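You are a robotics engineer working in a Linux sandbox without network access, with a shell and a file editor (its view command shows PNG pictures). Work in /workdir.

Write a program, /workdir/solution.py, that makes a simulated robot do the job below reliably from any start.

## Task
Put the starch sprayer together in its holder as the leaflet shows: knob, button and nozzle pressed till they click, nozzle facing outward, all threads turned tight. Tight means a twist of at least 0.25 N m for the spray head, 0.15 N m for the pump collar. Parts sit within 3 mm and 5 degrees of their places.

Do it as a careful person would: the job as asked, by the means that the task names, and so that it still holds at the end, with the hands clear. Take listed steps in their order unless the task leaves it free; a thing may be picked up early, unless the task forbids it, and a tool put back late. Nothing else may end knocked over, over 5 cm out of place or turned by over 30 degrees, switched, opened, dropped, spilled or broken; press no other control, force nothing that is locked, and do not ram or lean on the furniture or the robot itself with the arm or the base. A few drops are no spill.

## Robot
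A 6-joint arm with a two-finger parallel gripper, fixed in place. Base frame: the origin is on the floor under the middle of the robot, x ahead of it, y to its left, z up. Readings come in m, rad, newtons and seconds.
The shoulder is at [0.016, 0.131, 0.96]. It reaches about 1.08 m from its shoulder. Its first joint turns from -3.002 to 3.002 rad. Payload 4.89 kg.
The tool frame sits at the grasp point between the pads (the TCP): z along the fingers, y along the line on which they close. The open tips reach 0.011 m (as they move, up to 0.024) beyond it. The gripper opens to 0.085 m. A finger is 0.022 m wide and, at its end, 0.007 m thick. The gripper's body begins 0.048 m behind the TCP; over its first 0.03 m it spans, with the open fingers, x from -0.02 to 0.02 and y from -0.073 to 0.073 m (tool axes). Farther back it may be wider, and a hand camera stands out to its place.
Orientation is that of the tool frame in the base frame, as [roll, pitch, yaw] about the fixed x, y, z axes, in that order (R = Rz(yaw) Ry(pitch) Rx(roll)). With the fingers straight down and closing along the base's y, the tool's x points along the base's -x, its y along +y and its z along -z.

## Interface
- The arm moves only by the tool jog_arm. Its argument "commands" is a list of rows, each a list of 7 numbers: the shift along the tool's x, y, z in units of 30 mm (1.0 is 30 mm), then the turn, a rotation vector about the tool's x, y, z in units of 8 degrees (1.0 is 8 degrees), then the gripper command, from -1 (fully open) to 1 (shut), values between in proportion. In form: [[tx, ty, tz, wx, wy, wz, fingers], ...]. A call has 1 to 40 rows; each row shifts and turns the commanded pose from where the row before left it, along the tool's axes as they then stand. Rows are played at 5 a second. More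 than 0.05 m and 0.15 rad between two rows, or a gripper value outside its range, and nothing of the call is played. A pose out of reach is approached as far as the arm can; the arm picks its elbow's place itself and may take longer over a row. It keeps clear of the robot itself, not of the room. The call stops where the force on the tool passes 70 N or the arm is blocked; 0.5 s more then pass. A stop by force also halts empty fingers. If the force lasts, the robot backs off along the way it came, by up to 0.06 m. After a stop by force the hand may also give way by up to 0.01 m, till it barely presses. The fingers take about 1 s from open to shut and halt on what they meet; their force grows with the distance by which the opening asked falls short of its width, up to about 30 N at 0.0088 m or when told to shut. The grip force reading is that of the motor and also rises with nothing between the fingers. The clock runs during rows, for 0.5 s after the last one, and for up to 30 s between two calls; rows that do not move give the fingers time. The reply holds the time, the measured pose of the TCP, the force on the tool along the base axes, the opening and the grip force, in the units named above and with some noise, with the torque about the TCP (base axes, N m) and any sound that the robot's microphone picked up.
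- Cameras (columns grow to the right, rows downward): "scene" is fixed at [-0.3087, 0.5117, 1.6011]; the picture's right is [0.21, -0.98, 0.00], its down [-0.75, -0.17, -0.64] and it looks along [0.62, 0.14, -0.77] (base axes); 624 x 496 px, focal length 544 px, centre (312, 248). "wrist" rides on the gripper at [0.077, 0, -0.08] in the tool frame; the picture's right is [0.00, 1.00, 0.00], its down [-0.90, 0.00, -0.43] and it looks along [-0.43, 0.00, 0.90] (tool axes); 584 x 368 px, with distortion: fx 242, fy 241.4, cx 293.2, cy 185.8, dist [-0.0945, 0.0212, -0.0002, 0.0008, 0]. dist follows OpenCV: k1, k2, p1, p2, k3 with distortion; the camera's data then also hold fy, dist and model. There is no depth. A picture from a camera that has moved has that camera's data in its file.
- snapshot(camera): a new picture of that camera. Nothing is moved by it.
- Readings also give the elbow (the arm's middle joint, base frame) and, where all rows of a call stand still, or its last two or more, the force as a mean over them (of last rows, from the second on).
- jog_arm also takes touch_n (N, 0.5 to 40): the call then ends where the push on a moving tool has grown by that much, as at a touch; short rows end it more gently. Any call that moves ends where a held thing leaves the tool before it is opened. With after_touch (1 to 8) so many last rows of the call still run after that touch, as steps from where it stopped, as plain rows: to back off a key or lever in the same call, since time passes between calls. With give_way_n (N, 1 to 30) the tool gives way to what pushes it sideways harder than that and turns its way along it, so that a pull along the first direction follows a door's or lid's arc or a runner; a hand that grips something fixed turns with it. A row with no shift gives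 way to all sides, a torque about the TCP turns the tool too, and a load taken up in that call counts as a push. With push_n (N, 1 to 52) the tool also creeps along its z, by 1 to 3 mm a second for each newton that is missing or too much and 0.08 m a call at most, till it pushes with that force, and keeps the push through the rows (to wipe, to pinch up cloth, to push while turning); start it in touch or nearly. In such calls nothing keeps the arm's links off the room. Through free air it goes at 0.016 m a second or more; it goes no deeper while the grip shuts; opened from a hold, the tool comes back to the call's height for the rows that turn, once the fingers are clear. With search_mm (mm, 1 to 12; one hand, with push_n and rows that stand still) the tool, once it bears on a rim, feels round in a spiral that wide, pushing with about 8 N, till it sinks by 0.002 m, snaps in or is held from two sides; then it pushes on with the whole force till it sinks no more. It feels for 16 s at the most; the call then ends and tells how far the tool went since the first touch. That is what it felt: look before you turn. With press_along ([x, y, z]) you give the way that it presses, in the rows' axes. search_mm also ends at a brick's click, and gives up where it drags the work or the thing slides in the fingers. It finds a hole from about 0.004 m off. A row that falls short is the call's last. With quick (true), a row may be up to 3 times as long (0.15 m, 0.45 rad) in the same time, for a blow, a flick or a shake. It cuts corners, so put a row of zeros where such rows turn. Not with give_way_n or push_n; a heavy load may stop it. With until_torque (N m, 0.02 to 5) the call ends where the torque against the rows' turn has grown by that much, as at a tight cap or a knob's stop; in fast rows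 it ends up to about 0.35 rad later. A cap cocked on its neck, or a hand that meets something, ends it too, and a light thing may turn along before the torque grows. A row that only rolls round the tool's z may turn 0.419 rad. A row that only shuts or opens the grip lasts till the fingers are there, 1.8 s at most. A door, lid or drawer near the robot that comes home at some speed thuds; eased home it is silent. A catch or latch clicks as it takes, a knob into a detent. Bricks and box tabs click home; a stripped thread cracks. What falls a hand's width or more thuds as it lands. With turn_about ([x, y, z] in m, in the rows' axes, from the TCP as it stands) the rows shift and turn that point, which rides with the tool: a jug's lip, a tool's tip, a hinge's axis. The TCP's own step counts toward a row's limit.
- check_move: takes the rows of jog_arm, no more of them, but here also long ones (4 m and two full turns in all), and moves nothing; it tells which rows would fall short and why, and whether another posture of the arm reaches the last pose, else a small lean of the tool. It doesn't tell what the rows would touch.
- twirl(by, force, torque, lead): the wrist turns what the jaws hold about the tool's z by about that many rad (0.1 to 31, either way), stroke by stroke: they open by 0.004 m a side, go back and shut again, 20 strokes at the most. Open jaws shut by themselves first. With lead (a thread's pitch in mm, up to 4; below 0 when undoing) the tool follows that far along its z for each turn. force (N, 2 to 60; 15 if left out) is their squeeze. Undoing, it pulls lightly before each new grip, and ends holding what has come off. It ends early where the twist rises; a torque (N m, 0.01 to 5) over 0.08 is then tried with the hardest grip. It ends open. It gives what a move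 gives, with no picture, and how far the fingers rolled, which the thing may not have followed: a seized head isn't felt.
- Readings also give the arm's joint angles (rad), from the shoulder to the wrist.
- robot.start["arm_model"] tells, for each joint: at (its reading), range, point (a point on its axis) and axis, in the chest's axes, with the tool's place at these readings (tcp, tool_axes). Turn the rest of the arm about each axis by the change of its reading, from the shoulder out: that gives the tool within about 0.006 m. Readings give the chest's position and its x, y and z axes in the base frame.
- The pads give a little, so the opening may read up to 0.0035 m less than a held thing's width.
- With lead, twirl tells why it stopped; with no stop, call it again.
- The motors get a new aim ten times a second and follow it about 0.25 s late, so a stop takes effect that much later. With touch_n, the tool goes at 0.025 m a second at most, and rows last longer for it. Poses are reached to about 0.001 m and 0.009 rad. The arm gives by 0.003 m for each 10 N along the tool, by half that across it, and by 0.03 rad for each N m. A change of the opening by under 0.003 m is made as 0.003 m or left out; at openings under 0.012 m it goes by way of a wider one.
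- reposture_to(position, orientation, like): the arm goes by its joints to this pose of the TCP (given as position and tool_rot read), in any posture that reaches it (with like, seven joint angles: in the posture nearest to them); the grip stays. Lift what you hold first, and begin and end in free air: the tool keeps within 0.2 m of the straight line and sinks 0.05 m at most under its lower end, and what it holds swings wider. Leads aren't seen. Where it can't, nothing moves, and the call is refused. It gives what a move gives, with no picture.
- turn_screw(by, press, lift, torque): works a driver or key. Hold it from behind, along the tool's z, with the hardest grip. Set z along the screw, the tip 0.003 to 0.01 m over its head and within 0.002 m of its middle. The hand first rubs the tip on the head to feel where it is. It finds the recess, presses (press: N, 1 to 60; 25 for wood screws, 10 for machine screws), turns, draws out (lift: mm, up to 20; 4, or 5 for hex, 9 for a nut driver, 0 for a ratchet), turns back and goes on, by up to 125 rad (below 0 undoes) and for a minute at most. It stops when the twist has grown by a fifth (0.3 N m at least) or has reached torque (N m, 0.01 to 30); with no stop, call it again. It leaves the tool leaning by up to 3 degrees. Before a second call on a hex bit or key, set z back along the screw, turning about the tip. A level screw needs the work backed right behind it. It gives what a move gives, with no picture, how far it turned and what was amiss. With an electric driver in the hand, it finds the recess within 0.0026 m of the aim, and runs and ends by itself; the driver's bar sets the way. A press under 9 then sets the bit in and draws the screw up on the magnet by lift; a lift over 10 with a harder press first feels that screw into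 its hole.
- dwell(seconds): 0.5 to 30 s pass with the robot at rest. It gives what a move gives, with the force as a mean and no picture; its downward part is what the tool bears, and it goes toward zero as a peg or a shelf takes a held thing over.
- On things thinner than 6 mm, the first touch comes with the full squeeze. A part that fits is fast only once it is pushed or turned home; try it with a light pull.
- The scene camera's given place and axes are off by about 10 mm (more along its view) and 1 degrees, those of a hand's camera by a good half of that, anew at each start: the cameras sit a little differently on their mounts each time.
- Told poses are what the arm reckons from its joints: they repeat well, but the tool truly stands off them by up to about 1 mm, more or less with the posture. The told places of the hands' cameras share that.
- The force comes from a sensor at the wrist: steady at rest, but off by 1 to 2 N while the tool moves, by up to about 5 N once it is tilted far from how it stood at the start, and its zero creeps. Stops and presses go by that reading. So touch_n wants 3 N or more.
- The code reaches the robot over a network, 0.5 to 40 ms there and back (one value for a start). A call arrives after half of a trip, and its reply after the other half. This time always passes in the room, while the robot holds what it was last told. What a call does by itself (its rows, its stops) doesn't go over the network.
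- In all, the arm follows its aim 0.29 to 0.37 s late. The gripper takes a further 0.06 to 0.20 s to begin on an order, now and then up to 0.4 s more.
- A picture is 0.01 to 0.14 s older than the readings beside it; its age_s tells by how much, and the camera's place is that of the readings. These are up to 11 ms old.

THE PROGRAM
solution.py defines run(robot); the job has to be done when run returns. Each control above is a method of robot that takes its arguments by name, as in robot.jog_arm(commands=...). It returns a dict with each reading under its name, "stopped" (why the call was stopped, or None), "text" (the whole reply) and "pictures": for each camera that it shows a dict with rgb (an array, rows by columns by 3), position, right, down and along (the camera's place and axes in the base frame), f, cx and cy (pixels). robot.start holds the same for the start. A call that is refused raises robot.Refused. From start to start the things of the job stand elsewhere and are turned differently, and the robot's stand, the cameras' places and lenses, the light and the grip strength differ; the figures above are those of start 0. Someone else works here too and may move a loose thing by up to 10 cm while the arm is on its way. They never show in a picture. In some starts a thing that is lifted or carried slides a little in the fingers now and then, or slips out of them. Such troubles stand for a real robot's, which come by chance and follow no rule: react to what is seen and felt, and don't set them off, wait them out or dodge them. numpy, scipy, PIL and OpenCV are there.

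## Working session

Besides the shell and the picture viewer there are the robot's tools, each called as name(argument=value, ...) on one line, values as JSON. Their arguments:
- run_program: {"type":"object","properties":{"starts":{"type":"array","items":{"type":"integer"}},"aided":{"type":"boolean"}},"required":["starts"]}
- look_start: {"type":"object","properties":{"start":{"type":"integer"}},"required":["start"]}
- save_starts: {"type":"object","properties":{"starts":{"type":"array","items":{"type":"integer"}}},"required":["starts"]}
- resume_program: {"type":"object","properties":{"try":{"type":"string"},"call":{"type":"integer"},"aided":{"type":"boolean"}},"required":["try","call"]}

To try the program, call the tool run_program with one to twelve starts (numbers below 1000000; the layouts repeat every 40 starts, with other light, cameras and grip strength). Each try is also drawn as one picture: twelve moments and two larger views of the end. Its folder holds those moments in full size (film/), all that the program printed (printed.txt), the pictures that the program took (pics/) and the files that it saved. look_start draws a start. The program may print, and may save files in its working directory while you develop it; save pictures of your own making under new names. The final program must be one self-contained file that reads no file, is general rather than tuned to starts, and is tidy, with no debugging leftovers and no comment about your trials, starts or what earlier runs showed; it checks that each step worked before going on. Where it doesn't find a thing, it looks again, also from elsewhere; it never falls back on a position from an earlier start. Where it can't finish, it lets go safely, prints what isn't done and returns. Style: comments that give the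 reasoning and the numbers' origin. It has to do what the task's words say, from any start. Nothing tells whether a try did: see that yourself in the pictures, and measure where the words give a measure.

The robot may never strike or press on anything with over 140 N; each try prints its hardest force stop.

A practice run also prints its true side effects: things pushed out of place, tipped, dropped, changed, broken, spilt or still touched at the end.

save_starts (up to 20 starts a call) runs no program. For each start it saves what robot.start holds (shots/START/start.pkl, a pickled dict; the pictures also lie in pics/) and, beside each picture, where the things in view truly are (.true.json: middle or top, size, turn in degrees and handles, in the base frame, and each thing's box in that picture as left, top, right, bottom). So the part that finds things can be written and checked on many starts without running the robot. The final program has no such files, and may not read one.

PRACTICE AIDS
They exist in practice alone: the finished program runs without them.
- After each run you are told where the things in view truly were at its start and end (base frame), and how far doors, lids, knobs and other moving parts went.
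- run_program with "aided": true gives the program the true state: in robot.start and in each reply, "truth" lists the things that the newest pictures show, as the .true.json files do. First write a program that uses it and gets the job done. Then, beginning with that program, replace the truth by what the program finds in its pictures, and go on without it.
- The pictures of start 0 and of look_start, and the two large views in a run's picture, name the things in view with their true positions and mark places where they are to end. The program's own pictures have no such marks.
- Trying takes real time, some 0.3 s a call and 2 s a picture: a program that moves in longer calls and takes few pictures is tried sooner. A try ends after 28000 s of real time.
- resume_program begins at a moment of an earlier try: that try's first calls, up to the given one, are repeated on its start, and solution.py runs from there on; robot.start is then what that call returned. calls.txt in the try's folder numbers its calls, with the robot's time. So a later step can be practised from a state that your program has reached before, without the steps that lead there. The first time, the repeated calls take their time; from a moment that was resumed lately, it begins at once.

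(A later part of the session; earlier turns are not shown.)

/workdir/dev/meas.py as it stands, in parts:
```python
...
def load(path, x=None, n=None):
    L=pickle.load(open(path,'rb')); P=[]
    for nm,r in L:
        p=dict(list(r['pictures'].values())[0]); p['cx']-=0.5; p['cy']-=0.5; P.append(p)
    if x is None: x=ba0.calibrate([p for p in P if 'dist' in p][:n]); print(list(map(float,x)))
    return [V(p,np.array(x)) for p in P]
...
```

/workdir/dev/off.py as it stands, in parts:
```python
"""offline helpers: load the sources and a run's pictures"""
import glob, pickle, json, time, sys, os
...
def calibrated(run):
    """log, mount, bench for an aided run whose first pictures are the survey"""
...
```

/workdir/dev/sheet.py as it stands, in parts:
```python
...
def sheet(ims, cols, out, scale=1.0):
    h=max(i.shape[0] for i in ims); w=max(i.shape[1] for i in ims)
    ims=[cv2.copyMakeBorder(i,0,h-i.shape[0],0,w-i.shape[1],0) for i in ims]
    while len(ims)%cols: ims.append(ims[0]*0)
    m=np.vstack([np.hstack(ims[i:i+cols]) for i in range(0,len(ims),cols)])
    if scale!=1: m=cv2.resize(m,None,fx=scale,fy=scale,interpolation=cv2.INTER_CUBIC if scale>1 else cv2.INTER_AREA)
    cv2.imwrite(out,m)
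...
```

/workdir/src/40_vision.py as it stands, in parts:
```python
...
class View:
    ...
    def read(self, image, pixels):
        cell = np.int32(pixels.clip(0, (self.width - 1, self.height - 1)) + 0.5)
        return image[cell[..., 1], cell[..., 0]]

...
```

```bash
cd /workdir; cat dev/e10.py; cat dev/x2.py; cat tmp/list.py
```

```text
def run(robot):
    a = A(robot); T = truth(robot.start); b = np.array([0.2950, 0.7102, 0.74]); Y = -np.pi/2; R0 = down(Y)
    def press(n, name):
        for k in range(n):
            r = robot.jog_arm(commands=[[0, 0, 1.5/30, 0, 0, 0, a.g]] + [[0]*6+[a.g]]*2)
            print('  ', r['position'][2], r['mean force'], r['stopped'], r.get('sound'), [k for k in r if 'sound' in k or 'hear' in k or 'micro' in k], r['text'][r['text'].find('chest axes')+60:].replace('\n', ';')[-80:])
            if r['mean force'][2] > 36: break
        a.last = r; a.sync(); tr(a, name)
        robot.jog_arm(commands=[[0, 0, -0.5, 0, 0, 0, a.g]])
    for n, zt, cl in [('dip tube', 0.097, 0.034), ('sealing ring', 0.013, 0.034)]:
        z = pick(a, T[n]['centre'], Y, zt, 0.04, cl, 1.0)
        a.go([b[0], b[1], 1.0], R0, step=0.02); a.go([b[0], b[1], 0.892], R0, step=0.01, pad=2); a.go([b[0], b[1], 0.878], R0, step=0.001, touch_n=4)
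        a.go(a.p + [0, 0, 0.001]); a.grip(0.055); tr(a, n)
    h = T['spray head']; hy = np.radians(h['yaw']); c = np.array(h['centre']) + 0.0055 * np.array([np.cos(hy), np.sin(hy), 0])
    z = pick(a, c, hy, 0.033, 0.032, 0.02)
    a.go([b[0], b[1], 0.96], R0, step=0.02); R1 = down(0); a.go(a.p, R1); a.go([b[0], b[1], z + 0.125], R1, step=0.01, pad=2)
    rep('ins', a.go([b[0], b[1], z + 0.09], R1, step=0.002, touch_n=4)); tr(a, 'spray head')
    r = robot.twirl(by=14, force=20, torque=0.35, lead=4); rep('twirl', r); tr(a, 'spray head', 'starch bottle')
    a.last = r; a.sync(); a.g = 1 - 2 * 0.0476 / 0.085; a.go(a.p + [0, 0, 0.05]); a.go(a.p, R0); a.snap('head')
    z = pick(a, T['pump barrel']['centre'], Y, 0.085, 0.03, 0.022, 1.02)
    a.go([b[0], b[1], 1.02], R0, step=0.02); a.go([b[0], b[1], z + 0.158], R0, step=0.01, pad=2); a.snap('over')
    rep('ins', a.go([b[0], b[1], z + 0.05], R0, step=0.004, touch_n=4))
    a.go(a.p + [0, 0, 0.001]); a.grip(0.045); tr(a, 'pump barrel'); a.go(a.p + [0, 0, 0.04]); a.snap('barrel')
    z = pick(a, T['pump plunger']['centre'], Y, 0.102, 0.008, 0.0, 1.04)
    a.go([b[0], b[1], 1.04], R0, step=0.02); a.go([b[0], b[1], z + 0.158], R0, step=0.01, pad=2); a.snap('over')
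    rep('ins', a.go([b[0], b[1], z + 0.05], R0, step=0.004, touch_n=4))
    a.go(a.p + [0, 0, 0.001]); a.grip(0.03); tr(a, 'pump plunger'); a.go(a.p + [0, 0, 0.04]); a.snap('plunger')
    z = pick(a, T['pump collar']['centre'], 0, 0.005, 0.04, 0.03, 1.0)
    a.go([b[0], b[1], 1.0], R0, step=0.02); a.go([b[0], b[1], z + 0.185], R0, step=0.01, pad=2); a.snap('over')
    rep('ins', a.go([b[0], b[1], z + 0.12], R0, step=0.002, touch_n=4)); tr(a, 'pump collar')
    r = robot.twirl(by=15.0, force=20, torque=0.2, lead=3); rep('twirl', r); tr(a, 'pump collar', 'spray head')
    a.last = r; a.sync(); a.g = 1 - 2 * 0.056 / 0.085; a.go(a.p + [0, 0, 0.06]); a.go(a.p, R0); a.snap('collar')
    z = pick(a, T['pump knob']['centre'], np.pi, 0.006, 0.036, 0.026, 1.0)
    a.go([b[0], b[1], 1.0], R0, step=0.02); a.go([b[0], b[1], z + 0.182], R0, step=0.01, pad=2); a.snap('over')
    rep('ins', a.go([b[0], b[1], z + 0.15], R0, step=0.001, touch_n=4)); tr(a, 'pump knob', 'pump plunger')
    press(20, 'pump knob'); a.grip(0.055); a.go(a.p + [0, 0, 0.04]); T2 = tr(a, 'pump knob', 'spray head'); a.snap('knob')
    hy = np.radians(T2['spray head']['yaw']); ex = np.array([np.cos(hy), np.sin(hy), 0])
    z = pick(a, T['thumb button']['centre'], Y, 0.010, 0.018, 0.008, 1.0); t = b - 0.05 * ex; R1 = down(hy + np.pi)
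    a.go([t[0], t[1], 1.0], R1, step=0.02); a.go([t[0], t[1], z + 0.135], R1, step=0.01, pad=2); a.snap('over')
    rep('ins', a.go([t[0], t[1], z + 0.11], R1, step=0.001, touch_n=4)); tr(a, 'thumb button'); a.snap('in')
    press(20, 'thumb button'); a.grip(0.03); a.go(a.p + [0, 0, 0.04]); tr(a, 'thumb button'); a.snap('button')
    h = T['spray nozzle']; ny = np.radians(h['yaw']); c = np.array(h['centre']) - 0.0045 * np.array([np.cos(ny), np.sin(ny), 0])
    z = pick(a, c, ny, 0.007, 0.019, 0.008, 1.0); t = b + 0.055 * ex; R1 = down(hy)
    a.go([t[0], t[1], 1.0], R1, step=0.02); a.go([t[0], t[1], z + 0.148], R1, step=0.01, pad=2); a.snap('over')
    rep('ins', a.go([t[0], t[1], z + 0.12], R1, step=0.001, touch_n=4)); tr(a, 'spray nozzle'); a.snap('in')
    press(20, 'spray nozzle'); a.grip(0.03); a.go(a.p + [0, 0, 0.04]); tr(a, 'spray nozzle', 'spray head', 'starch bottle'); a.snap('nozzle')
    a.go(a.p + [0, 0, 0.05]); a.grip(0.085); a.go(b + [0, -0.03, 0.25], R0 @ Rot.from_rotvec([0, -0.5, 0]).as_matrix()); a.snap('end')
def run(robot):
    robot = Spy(robot); arm = Arm(robot); arm.bench = true_bench(robot.start); P = true_places(robot.start, arm.bench)
    fixed = [(FIXTURE, HERE), (BOTTLE, HERE), (ROOM, HERE), (LEAFLET, pose((20, 185, 0)))]
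    def snap(tag): arm.shift((0, 0, 0), rest=1); robot.tag = tag; r = robot.snapshot(camera='wrist'); P.update(true_places(r, arm.bench))
    def things(): return fixed + list(P.items())
    def up(T): T = T.copy(); T[2, 3] = 190; return T
    for v in SURVEY:
        T = standing(*v); g = arm.gap(arm.between(arm.tool, T, 12, 0.07), 85, things())
        if g.min() > 2: arm.line(T); snap('survey')
    home = standing(0, -150, 230, -90); arm.line(home)
    for part in PARTS:
        for dz, dist, el in ([(0.5, 105, 20), (0.5, 110, 35)] if part.high[2] < 60 else [(0.2, 120, 15), (0.8, 110, 15)]):
            c = carry(P[part], np.array([[0, 0, part.high[2] * dz]]))[0]; best = None
            for e in (el, el + 8, el + 16, el + 24):
                for h in np.arange(-180, 180, 15.):
                    # the line of sight runs 20 degrees off the tool's z
                    R = standing(0, 0, 0, h, 90 - e - 20); eye = c + dist * np.array([np.cos(e * DEG) * np.cos(h * DEG), np.cos(e * DEG) * np.sin(h * DEG), np.sin(e * DEG)])
                    T = pose(eye) @ R @ pose((-77, 0, 80))
                    if arm.gap(T[None], 85, things())[0] < 6: continue
                    pts = c + np.array([[0, 0, 0], [20, 0, 0], [-20, 0, 0], [0, 20, 0], [0, -20, 0]])
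                    if any(s.hides(A, pts, eye).any() for s, A in things() if s is not part): continue
                    way = np.concatenate([arm.between(home, up(T), 12, .07), arm.between(up(T), T, 12, .07)])
                    if arm.gap(way, 85, things()).min() < 5: continue
                    cost = abs(arm.joints(T) - arm.joints(home)).sum() * 0.2 + (3 * abs(np.cos(h * DEG - heading(P[part]))) if part in (HEAD, NOZZLE) and el == 20 else 0)
                    if best is None or cost < best[0]: best = (cost, T, e)
                if best: break
            if best is None: print('no view', part.name); continue
            T = best[1]; arm.line(up(T)); arm.line(T); snap(part.name)
            if arm.stopped: print(arm.stopped)
            arm.line(up(T)); arm.line(home)
    robot.save()
import pickle, numpy as np, cv2, json
names=set()
for s in range(40):
    d=pickle.load(open(f'shots/{s}/start.pkl','rb'))
    t=json.load(open(f'shots/{s}/pics/000_scene.true.json'))['things']
    T={x['name']:x for x in t}
    names|=set(T)
    pl=T['pump plunger']; r=T['sealing ring']
    a=np.radians(pl['yaw']); R=np.array([[np.cos(a),-np.sin(a)],[np.sin(a),np.cos(a)]])
    b=np.array(pl['centre'][:2])+R@[0.15,-0.12]
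    out=f"{s:2d} yaw {pl['yaw']:5.0f} b {b.round(3)} "
    for n in ['sealing ring','dip tube','pump barrel','spray head','pump collar','pump knob','thumb button','spray nozzle']:
        x=T[n]; p=R.T@(np.array(x['centre'][:2])-b)*1000
        out+=f" {n.split()[1][:4]}({p[0]:4.0f},{p[1]:4.0f},{(x['yaw']-pl['yaw']+180)%360-180:4.0f},{x['tilt']})"
    print(out)
    for x in t:
        if 'size' not in x or x['name'] not in ['sealing ring','dip tube','pump barrel','spray head','pump collar','pump knob','thumb button','spray nozzle','pump plunger','starch bottle']:
            if s in(5,): print('     ',x)
print(names)
```

View /workdir/start0/pics/000_scene.png

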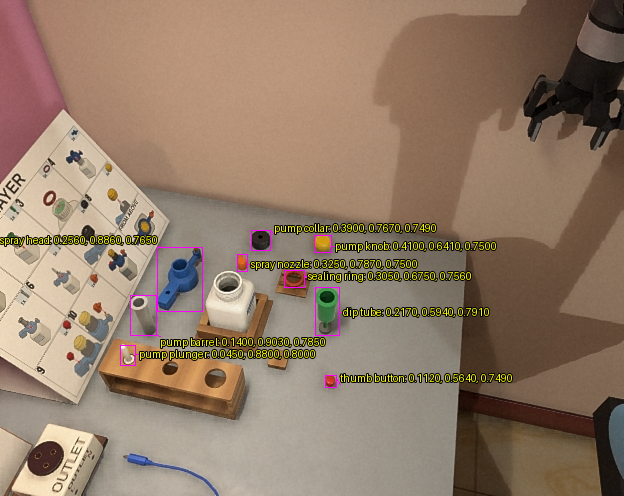

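View /workdir/start0/pics/000_wrist.png

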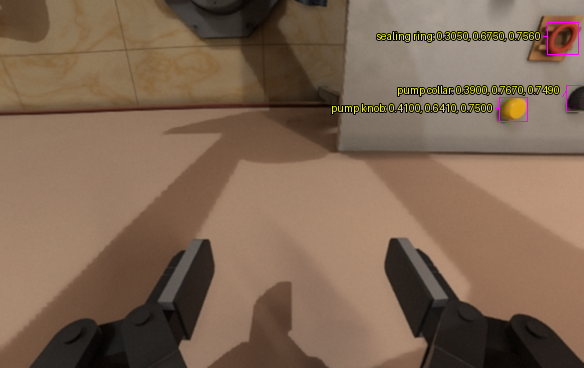

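```bash
cd /workdir; cat dev/sheet.py; cat > tmp/a1.py <<'E'
exec(open('/workdir/dev/off.py').read())
ims=[]
for s in range(40):
    d=pickle.load(open(f'shots/{s}/start.pkl','rb'))
    im=d['pictures']['scene']['rgb'][:,:,::-1].copy(); im=cv2.resize(im,(250,199),interpolation=cv2.INTER_AREA); cv2.putText(im,str(s),(3,14),0,.5,(0,255,0),1); ims.append(im)
cv2.imwrite('tmp/all_scene.png', np.vstack([np.hstack(ims[i:i+8]) for i in range(0,40,8)]))
print(d.keys(), d['pictures']['scene'].keys())
E
python tmp/a1.py; python tmp/list.py | cut -c1-250
```

```text
import pickle, sys, cv2, numpy as np
def sheet(ims, cols, out, scale=1.0):
    h=max(i.shape[0] for i in ims); w=max(i.shape[1] for i in ims)
    ims=[cv2.copyMakeBorder(i,0,h-i.shape[0],0,w-i.shape[1],0) for i in ims]
    while len(ims)%cols: ims.append(ims[0]*0)
    m=np.vstack([np.hstack(ims[i:i+cols]) for i in range(0,len(ims),cols)])
    if scale!=1: m=cv2.resize(m,None,fx=scale,fy=scale,interpolation=cv2.INTER_CUBIC if scale>1 else cv2.INTER_AREA)
    cv2.imwrite(out,m)
if __name__=='__main__':
    L=pickle.load(open(sys.argv[1],'rb'))
    idx=eval(sys.argv[2]); ims=[]
    for i in idx:
        n,r=L[i]; im=list(r['pictures'].values())[0]['rgb'][:,:,::-1].copy()
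        cv2.putText(im,f'{i} {n}',(5,18),0,0.6,(0,255,255),1); ims.append(im)
    sheet(ims,int(sys.argv[3]),'tmp/a.png',float(sys.argv[4]) if len(sys.argv)>4 else 1)
dict_keys(['stopped', 'text', 'time_s', 'position', 'tool_rot', 'wrist_force', 'wrist_torque', 'opening', 'grip_force', 'joint angles', 'elbow', 'chest position', 'chest axes', 'pictures', 'arm_model']) dict_keys(['position', 'right', 'down', 'along', 'f', 'cx', 'cy', 'age_s', 'rgb'])
 0 yaw     0 b [0.195 0.76 ]  ring( 110, -85,   0,0) tube(  22,-166,-116,0) barr( -55, 143, 106,0) head(  61, 126, -10,0) coll( 195,   7,  13,0) knob( 215,-119, -19,0) butt( -83,-196, -69,0) nozz( 130,  27,  32,0)
 1 yaw     0 b [0.295 0.71 ]  ring( 110, -85,   0,0) tube( -75, 143,  45,0) barr( -38,-127, -96,0) head( 125, 125, 171,0) coll(  13, 142,-180,0) knob(  40,-114, -44,0) butt( 145,-170,-156,0) nozz(-113,-146, -82,0)
 2 yaw     0 b [0.245 0.71 ]  ring( 110, -81,   2,0) tube(  82,  27,  86,0) barr(   6,-106, -55,0) head(  18, 133,  18,0) coll( 211,  -6,  -3,0) knob( 135,-163, -62,0) butt(-161, -75, -50,0) nozz( -63,-131,   3,0)
 3 yaw   -45 b [0.569 0.364]  ring( 110, -84,   0,0) tube(-180, -91, -66,0) barr( 114,  -2, 101,0) head(   7, 131,-105,0) coll(  76,-225, -21,0) knob( 155,  56,-117,0) butt( 258, -77, 141,0) nozz( 239, 140,  85,0)
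 4 yaw     0 b [0.395 0.66 ]  ring( 110, -85,   0,0) tube(  11,-228,-123,0) barr(-197,  17,-145,0) head( 118,  33,  85,0) coll( -62, 117, 100,0) knob( 231, -41,-131,0) butt( -87, -31, -55,0) nozz(  40,-112,-179,0)
 5 yaw   -45 b [0.604 0.399]  ring( 110, -84,   0,0) tube(-204, 122,  -5,0) barr(-252,-115, -53,0) head(   4, 151, -11,0) coll( 274,  37,-141,0) knob(  76,-222,   5,0) butt(  95,  71,  66,0) nozz( -18,-144, -96,0)
      {'name': 'brown lead', 'centre': [0.335, 0.66, 0.743], 'corners': [[0.395, 0.672, 0.746], [0.347, 0.721, 0.746], [0.296, 0.654, 0.742], [0.323, 0.621, 0.742]], 'top_z': 0.746, 'box': [222, 115, 264, 156]}
      {'name': 'yellow lead', 'centre': [0.246, 0.749, 0.743], 'corners': [[0.307, 0.761, 0.746], [0.259, 0.809, 0.746], [0.208, 0.742, 0.742], [0.245, 0.712, 0.742]], 'top_z': 0.746, 'box': [185, 84, 226, 122]}
      {'name': 'brown plug', 'centre': [0.362, 0.735, 0.746], 'size': [0.012, 0.012, 0.046], 'yaw': -45.0, 'tilt': 90, 'foot_top_z': [0.74, 0.752], 'box': [242, 102, 256, 116]}
      {'name': 'brown plug', 'centre': [0.41, 0.687, 0.746], 'size': [0.012, 0.012, 0.046], 'yaw': -45.0, 'tilt': 90, 'foot_top_z': [0.74, 0.752], 'box': [263, 119, 276, 133]}
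      {'name': 'yellow plug', 'centre': [0.322, 0.775, 0.746], 'size': [0.012, 0.012, 0.046], 'yaw': -45.0, 'tilt': 90, 'foot_top_z': [0.74, 0.752], 'box': [225, 88, 239, 102]}
      {'name': 'blue plug', 'centre': [0.457, 0.64, 0.746], 'size': [0.012, 0.012, 0.046], 'yaw': -45.0, 'tilt': 90, 'foot_top_z': [0.74, 0.752], 'box': [283, 136, 297, 151]}
      {'name': 'yellow plug', 'centre': [0.273, 0.824, 0.746], 'size': [0.012, 0.012, 0.046], 'yaw': -45.0, 'tilt': 90, 'foot_top_z': [0.74, 0.752], 'box': [205, 71, 219, 84]}
 6 yaw   -45 b [0.64  0.293]  ring( 107, -79,   1,0) tube(-181,-171, -57,0) barr(-268, -22,  38,0) head( 110, 117, 149,0) coll( 100,-181,  45,0) knob( 136,   3,  76,0) butt( -16,-103, -19,0) nozz( 192,   3,-121,0)
 7 yaw     0 b [0.295 0.66 ]  ring( 110, -85,   0,0) tube(-101,-179, -64,0) barr(-247, -84,-177,0) head(  33, 132,  -4,0) coll( 139,  52, 100,0) knob( 227, 106,  35,0) butt( 193, -43, 127,0) nozz( -15,-210,  -4,0)
 8 yaw     0 b [0.195 0.71 ]  ring( 110, -85,   0,0) tube( 197,  91, 129,0) barr(-198,  76,  82,0) head( -30, 134,-161,0) coll( 122, 111,  90,0) knob( -56,-220,-106,0) butt( -94, -25,  52,0) nozz(  28,-108,  13,0)
 9 yaw     0 b [0.245 0.71 ]  ring( 110, -85,   0,0) tube(-196, 147,-177,0) barr(  28, 126, -53,0) head( 145,  57,  -7,0) coll( -58, 106,  -1,0) knob(  64,-190,  72,0) butt( -50, 176, -37,0) nozz(-101,-106, 128,0)
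10 yaw     0 b [0.295 0.71 ]  ring( 110, -85,   0,0) tube(  87,-163,-137,0) barr(  80,  99,  53,0) head( 190, 136, -51,0) coll( 204, -99,  44,0) knob(-167,-123, 140,0) butt(-276, -22, 132,0) nozz( 254,  26,-153,0)
11 yaw     0 b [0.245 0.76 ]  ring( 110, -85,   0,0) tube( -91,-222,  38,0) barr(-221, 145,  84,0) head( 198,  17,-150,0) coll(  30,-140, -97,0) knob( 132,-232,-145,0) butt(-109,-101, -99,0) nozz( -90,-152,-140,0)
12 yaw     0 b [0.245 0.76 ]  ring( 110, -85,   0,0) tube( -94,-216,-145,0) barr(-202, 134,  45,0) head( 127,  55,  66,0) coll( 229, 151, 179,0) knob(  89,-207,-150,0) butt( 221,  51,  68,0) nozz( -63, 154,  21,0)
13 yaw   -45 b [0.675 0.329]  ring( 113, -75,  -1,0) tube(-232, -96, -82,0) barr(-197,  63,  48,0) head( -24,  87,-180,0) coll( 148, 113,  29,0) knob(  50,-200, 165,0) butt( 162, -25, -81,0) nozz( -23,-127,-160,0)
14 yaw   -45 b [0.604 0.399]  ring( 110, -84,   0,0) tube( -67,-170, -93,0) barr(  23,-130,  81,0) head(  -0, 131, 123,0) coll( -84, -28, 174,0) knob( 202,  45,  79,0) butt(-244, -48,-176,0) nozz(-190,-111,-154,0)
15 yaw     0 b [0.145 0.66 ]  ring( 110, -85,   0,0) tube( -52,-128, 170,0) barr(-152,-170, -76,0) head( 135,  72, -41,0) coll( 121,-193, -42,0) knob( 178, -30,  -8,0) butt( -93, -56,  -8,0) nozz( -35, 124, -18,0)
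16 yaw   -45 b [0.71  0.364]  ring( 110, -85,   0,0) tube(  25,-137, -42,0) barr(-219, 134,  90,0) head( 123,  42, -80,0) coll( 271, 171, -65,0) knob( -22, 141,  39,0) butt( 199,-142,   1,0) nozz(-101, -53,  84,0)
17 yaw     0 b [0.195 0.71 ]  ring( 110, -85,   0,0) tube( -26,-172,-112,0) barr(  40, 104,-152,0) head( 135,  88,  83,0) coll( 213, -40, 145,0) knob(-137,-118,  52,0) butt(  48,-170,-134,0) nozz(  33,-112,  40,0)
18 yaw   -45 b [0.71  0.223]  ring( 111, -80,   2,0) tube( -79, 145, 114,0) barr(-231, 148,  47,0) head(  91, 126,  14,0) coll( 211,  63,  44,0) knob( -30,-134,-130,0) butt(-143,-122,-147,0) nozz( -72,  82,-109,0)
19 yaw     0 b [0.295 0.71 ]  ring( 110, -85,   0,0) tube( -91, -49,-136,0) barr(-193, 134,-131,0) head( 148,  96,   7,0) coll( 170,  -2,  89,0) knob(  34,-142, 178,0) butt(  97,  -1,   5,0) nozz( -79, 108,  76,0)
20 yaw     0 b [0.295 0.66 ]  ring( 110, -85,   0,0) tube(  66,-174,-178,0) barr(-148,-157,-175,0) head( 141,  83,-179,0) coll( -97, 138, 121,0) knob(  26, 130,-169,0) butt( 206, -46, 155,0) nozz( -14,-236, 112,0)
21 yaw     0 b [0.145 0.76 ]  ring( 110, -88,  -1,0) tube( -80, 164, 113,0) barr( 101,  25, 144,0) head( 221,-110,-138,0) coll(  30,-140,  25,0) knob( 126,  84,-166,0) butt(  80, 177,-103,0) nozz( 211,   7,   0,0)
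22 yaw   -45 b [0.604 0.4  ]  ring( 110, -85,   0,0) tube( -89, -27,-157,0) barr(-216,  25,  15,0) head( 193,  78, 143,0) coll(  11,-118,  -5,0) knob(  49, 124,-147,0) butt(  88, -12, -88,0) nozz(  -6,  97,   6,0)
23 yaw   -45 b [0.71  0.294]  ring( 110, -79,   2,0) tube(-103, -16,-111,0) barr(-237,  37,  85,0) head(  91, 132, -54,0) coll( -40,  99,  88,0) knob( 124,-190, -99,0) butt( 175,  34,  -4,0) nozz( 189, 113,  93,0)
24 yaw     0 b [0.195 0.66 ]  ring( 110, -85,   0,0) tube(-133,-167,-153,0) barr( 193,  91,-111,0) head( 227,-130,  95,0) coll( 129, 157, 162,0) knob( -19, 136,-142,0) butt( 135, -12,-155,0) nozz(  53,  92, -66,0)
25 yaw   -45 b [0.64  0.293]  ring( 110, -84,   0,0) tube(-214,  49,  33,0) barr( -76,-156,-166,0) head(  71, 133,-166,0) coll( 219, 136, 152,0) knob(  30,-181, -27,0) butt(-231, 176,  30,0) nozz( -69, 169, 149,0)
26 yaw     0 b [0.245 0.76 ]  ring( 110, -85,   0,0) tube(  33,-155, -46,0) barr(-175,-139,-178,0) head( 108, 126, -20,0) coll( 153,   8,-125,0) knob(  99,-206, -84,0) butt( -30,  90,-148,0) nozz( 231,  48,  73,0)
27 yaw     0 b [0.195 0.71 ]  ring( 110, -85,   0,0) tube( 236, -70, 138,0) barr(-101, 129,-145,0) head(  15, 142,-178,0) coll(  -9,-126, -79,0) knob( 146,  88, -27,0) butt(   9,-188, 130,0) nozz( -53,-218, -21,0)
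28 yaw     0 b [0.195 0.66 ]  ring( 110, -85,   0,0) tube(  27,-202,-118,0) barr( 147,-168, -65,0) head(  -7, 120, -23,0) coll( 218,  47, -96,0) knob( 146, -17, 150,0) butt(-170, 200,-100,0) nozz( -29,-137, -73,0)
29 yaw     0 b [0.295 0.66 ]  ring( 110, -85,   0,0) tube( 130,   0,  23,0) barr( -56,-132,  13,0) head(  61, 118, 164,0) coll( 244,-165,-127,0) knob( -70, 134, -95,0) butt(  -4,-188,  24,0) nozz( -60,  85,-178,0)
30 yaw     0 b [0.195 0.71 ]  ring( 108, -76,   2,0) tube( -94, 102,-165,0) barr(-119,-189, 145,0) head(  24, 119,-170,0) coll( 140,  40, 154,0) knob( 207,  76, 155,0) butt(-211,-118,  90,0) nozz(  41,-131, -91,0)
31 yaw   -45 b [0.675 0.399]  ring( 110, -84,   0,0) tube(-253, -79,-120,0) barr(-114,-106, -50,0) head( 204,  87,-151,0) coll(  20,-159, -95,0) knob(  -4, 167,  91,0) butt( -16,  94,-105,0) nozz( 255,  -8,  28,0)
32 yaw     0 b [0.295 0.66 ]  ring( 110, -85,   0,0) tube( -29,-155, 171,0) barr(-208, 178, -48,0) head(  18, 137, 154,0) coll(  85,-242, -32,0) knob( 213, 132,-180,0) butt( 223,   5, -71,0) nozz(-232,  -2,-116,0)
33 yaw   -45 b [0.781 0.293]  ring( 110, -84,   0,0) tube(-151, 184,-117,0) barr(  25,-164, -94,0) head( 202, -20, -84,0) coll( 162, 128,-131,0) knob(  23, 110, -52,0) butt(  23,-115,  11,0) nozz( 120,  27,  94,0)
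34 yaw     0 b [0.245 0.71 ]  ring( 110, -85,   0,0) tube( -22,-204,-137,0) barr(  24, -97, -78,0) head( -24, 138,  -3,0) coll(  95,  69,  51,0) knob( 209,  90,-165,0) butt( -78,-162, -86,0) nozz( 248,-116,  98,0)
35 yaw   -45 b [0.64  0.294]  ring( 110, -85,   0,0) tube(-141, -79, 129,0) barr(  10, -78,  33,0) head( 119,  80,-115,0) coll( 239, 121,  45,0) knob( 119,-210, -97,0) butt( 209, -58,   2,0) nozz( -70, 148,  93,0)
36 yaw     0 b [0.245 0.61 ]  ring( 110, -85,   0,0) tube(  71,  42, -95,0) barr(  45,-171,  26,0) head(  30, 133, 168,0) coll( 136,  30, 179,0) knob( 202,  -9,-133,0) butt( 107, -30, -27,0) nozz(   2,-120,  37,0)
37 yaw     0 b [0.245 0.61 ]  ring( 110, -85,   0,0) tube( -22, -81, -17,0) barr(  73, -17, -10,0) head( 223,  29,  74,0) coll(  58,-248,  60,0) knob(  82, 145,-136,0) butt( 128,-169,  32,0) nozz( -34,-166, 167,0)
38 yaw     0 b [0.345 0.71 ]  ring( 112, -89,  -1,0) tube(-237, -50,-111,0) barr( -77, -45, 120,0) head( 110, 131,  17,0) coll(  -8,-143, -16,0) knob( 238,  47,  31,0) butt(  -9,  68,  -6,0) nozz( 194,-237, 162,0)
39 yaw     0 b [0.295 0.71 ]  ring( 109, -86,  -1,0) tube(  13,-196,  94,0) barr(-192,  74, -86,0) head( 186,  33,  54,0) coll(  12, 112, -98,0) knob(  23,-114, -29,0) butt(-154,-110,-160,0) nozz( 182, 149,-152,0)
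{'yellow lead', 'spray nozzle', 'pump collar', 'blue plug', 'pump knob', 'brown lead', 'thumb button', 'yellow plug', 'brown plug', 'spray head', 'sealing ring', 'pump plunger', 'pump barrel', 'starch bottle', 'dip tube'}
```

View /workdir/tmp/all_scene.png

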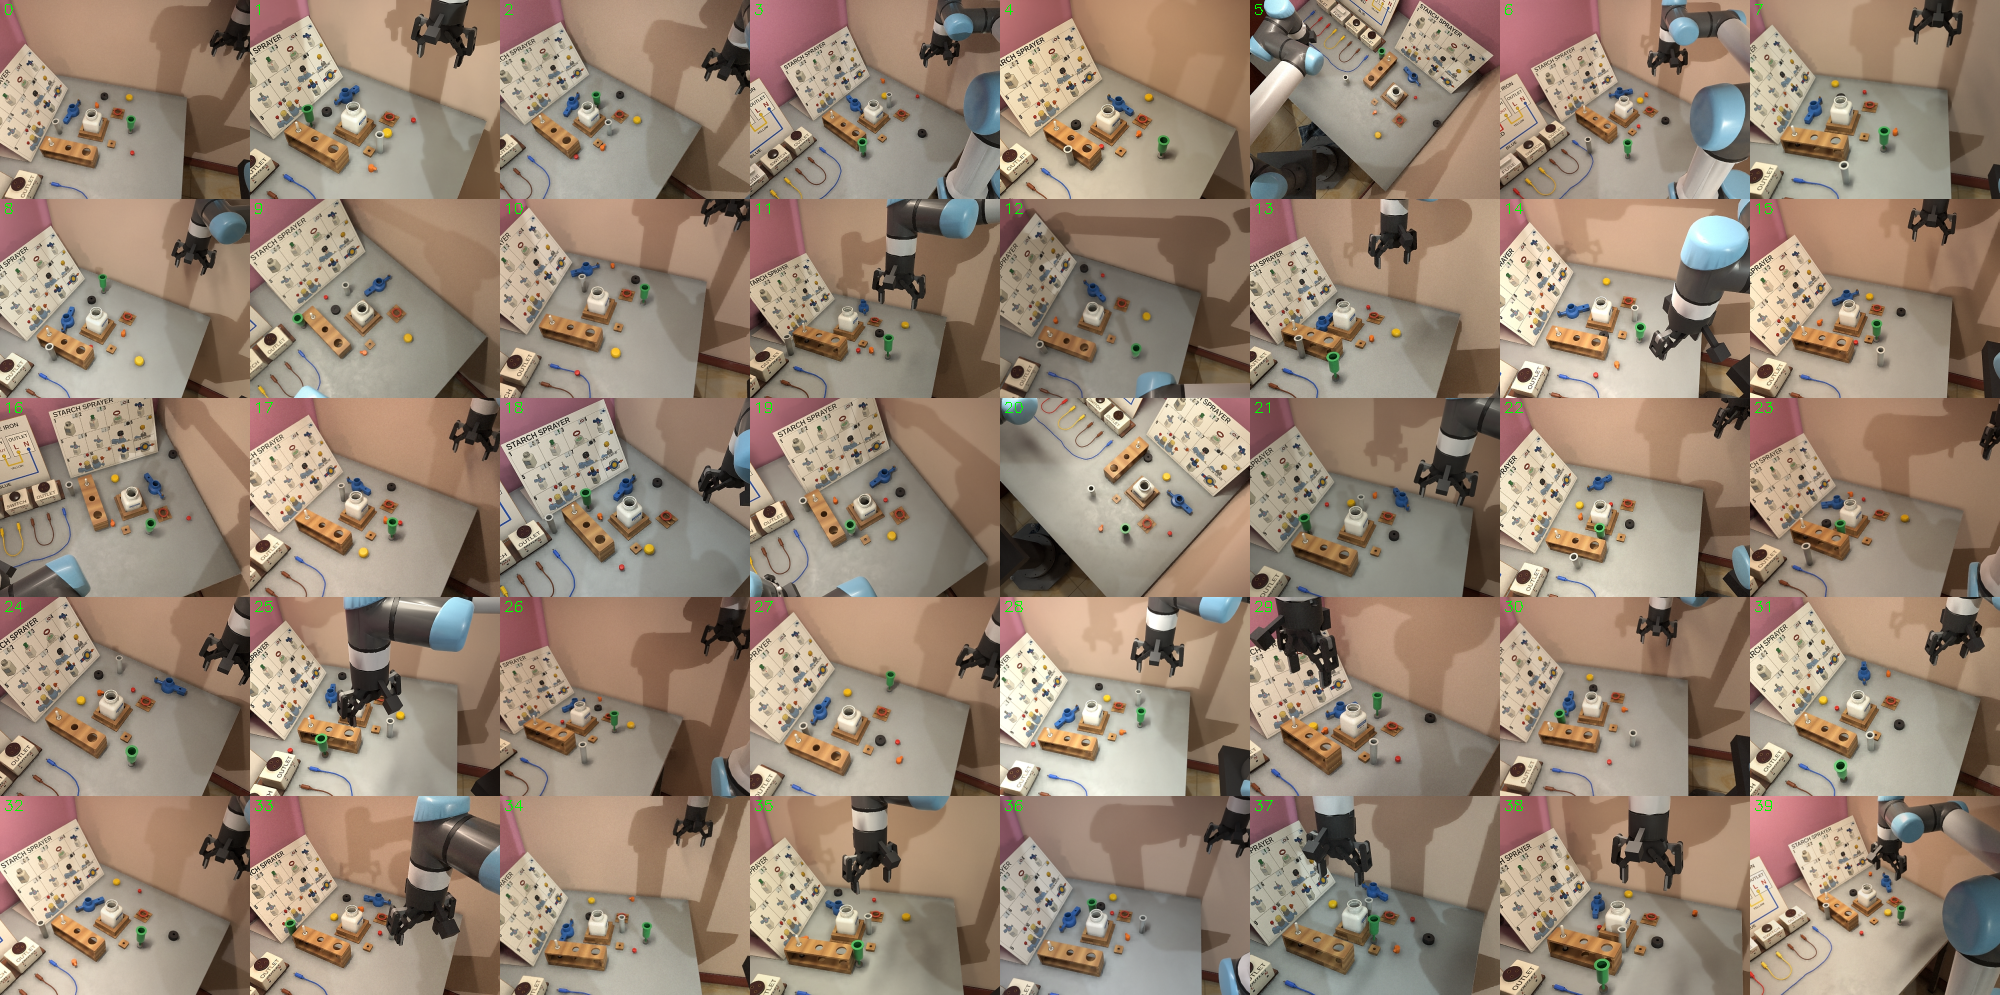

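```bash
cd /workdir; cat > tmp/a2.py <<'E'
exec(open('/workdir/dev/off.py').read())
ims=[]
for run in ['016_start45','016_start50','016_start53','016_start68']:
    L,mount,bench=calibrated('runs/'+run)
    W=[e for e in L if e['tag']=='survey']
    for k in (0,1,4): ims.append(W[k]['pic']['rgb'][:,:,::-1])
sheet(ims,3,'tmp/a.png',1.0)
E
python tmp/a2.py
```

```text
(no output)
```

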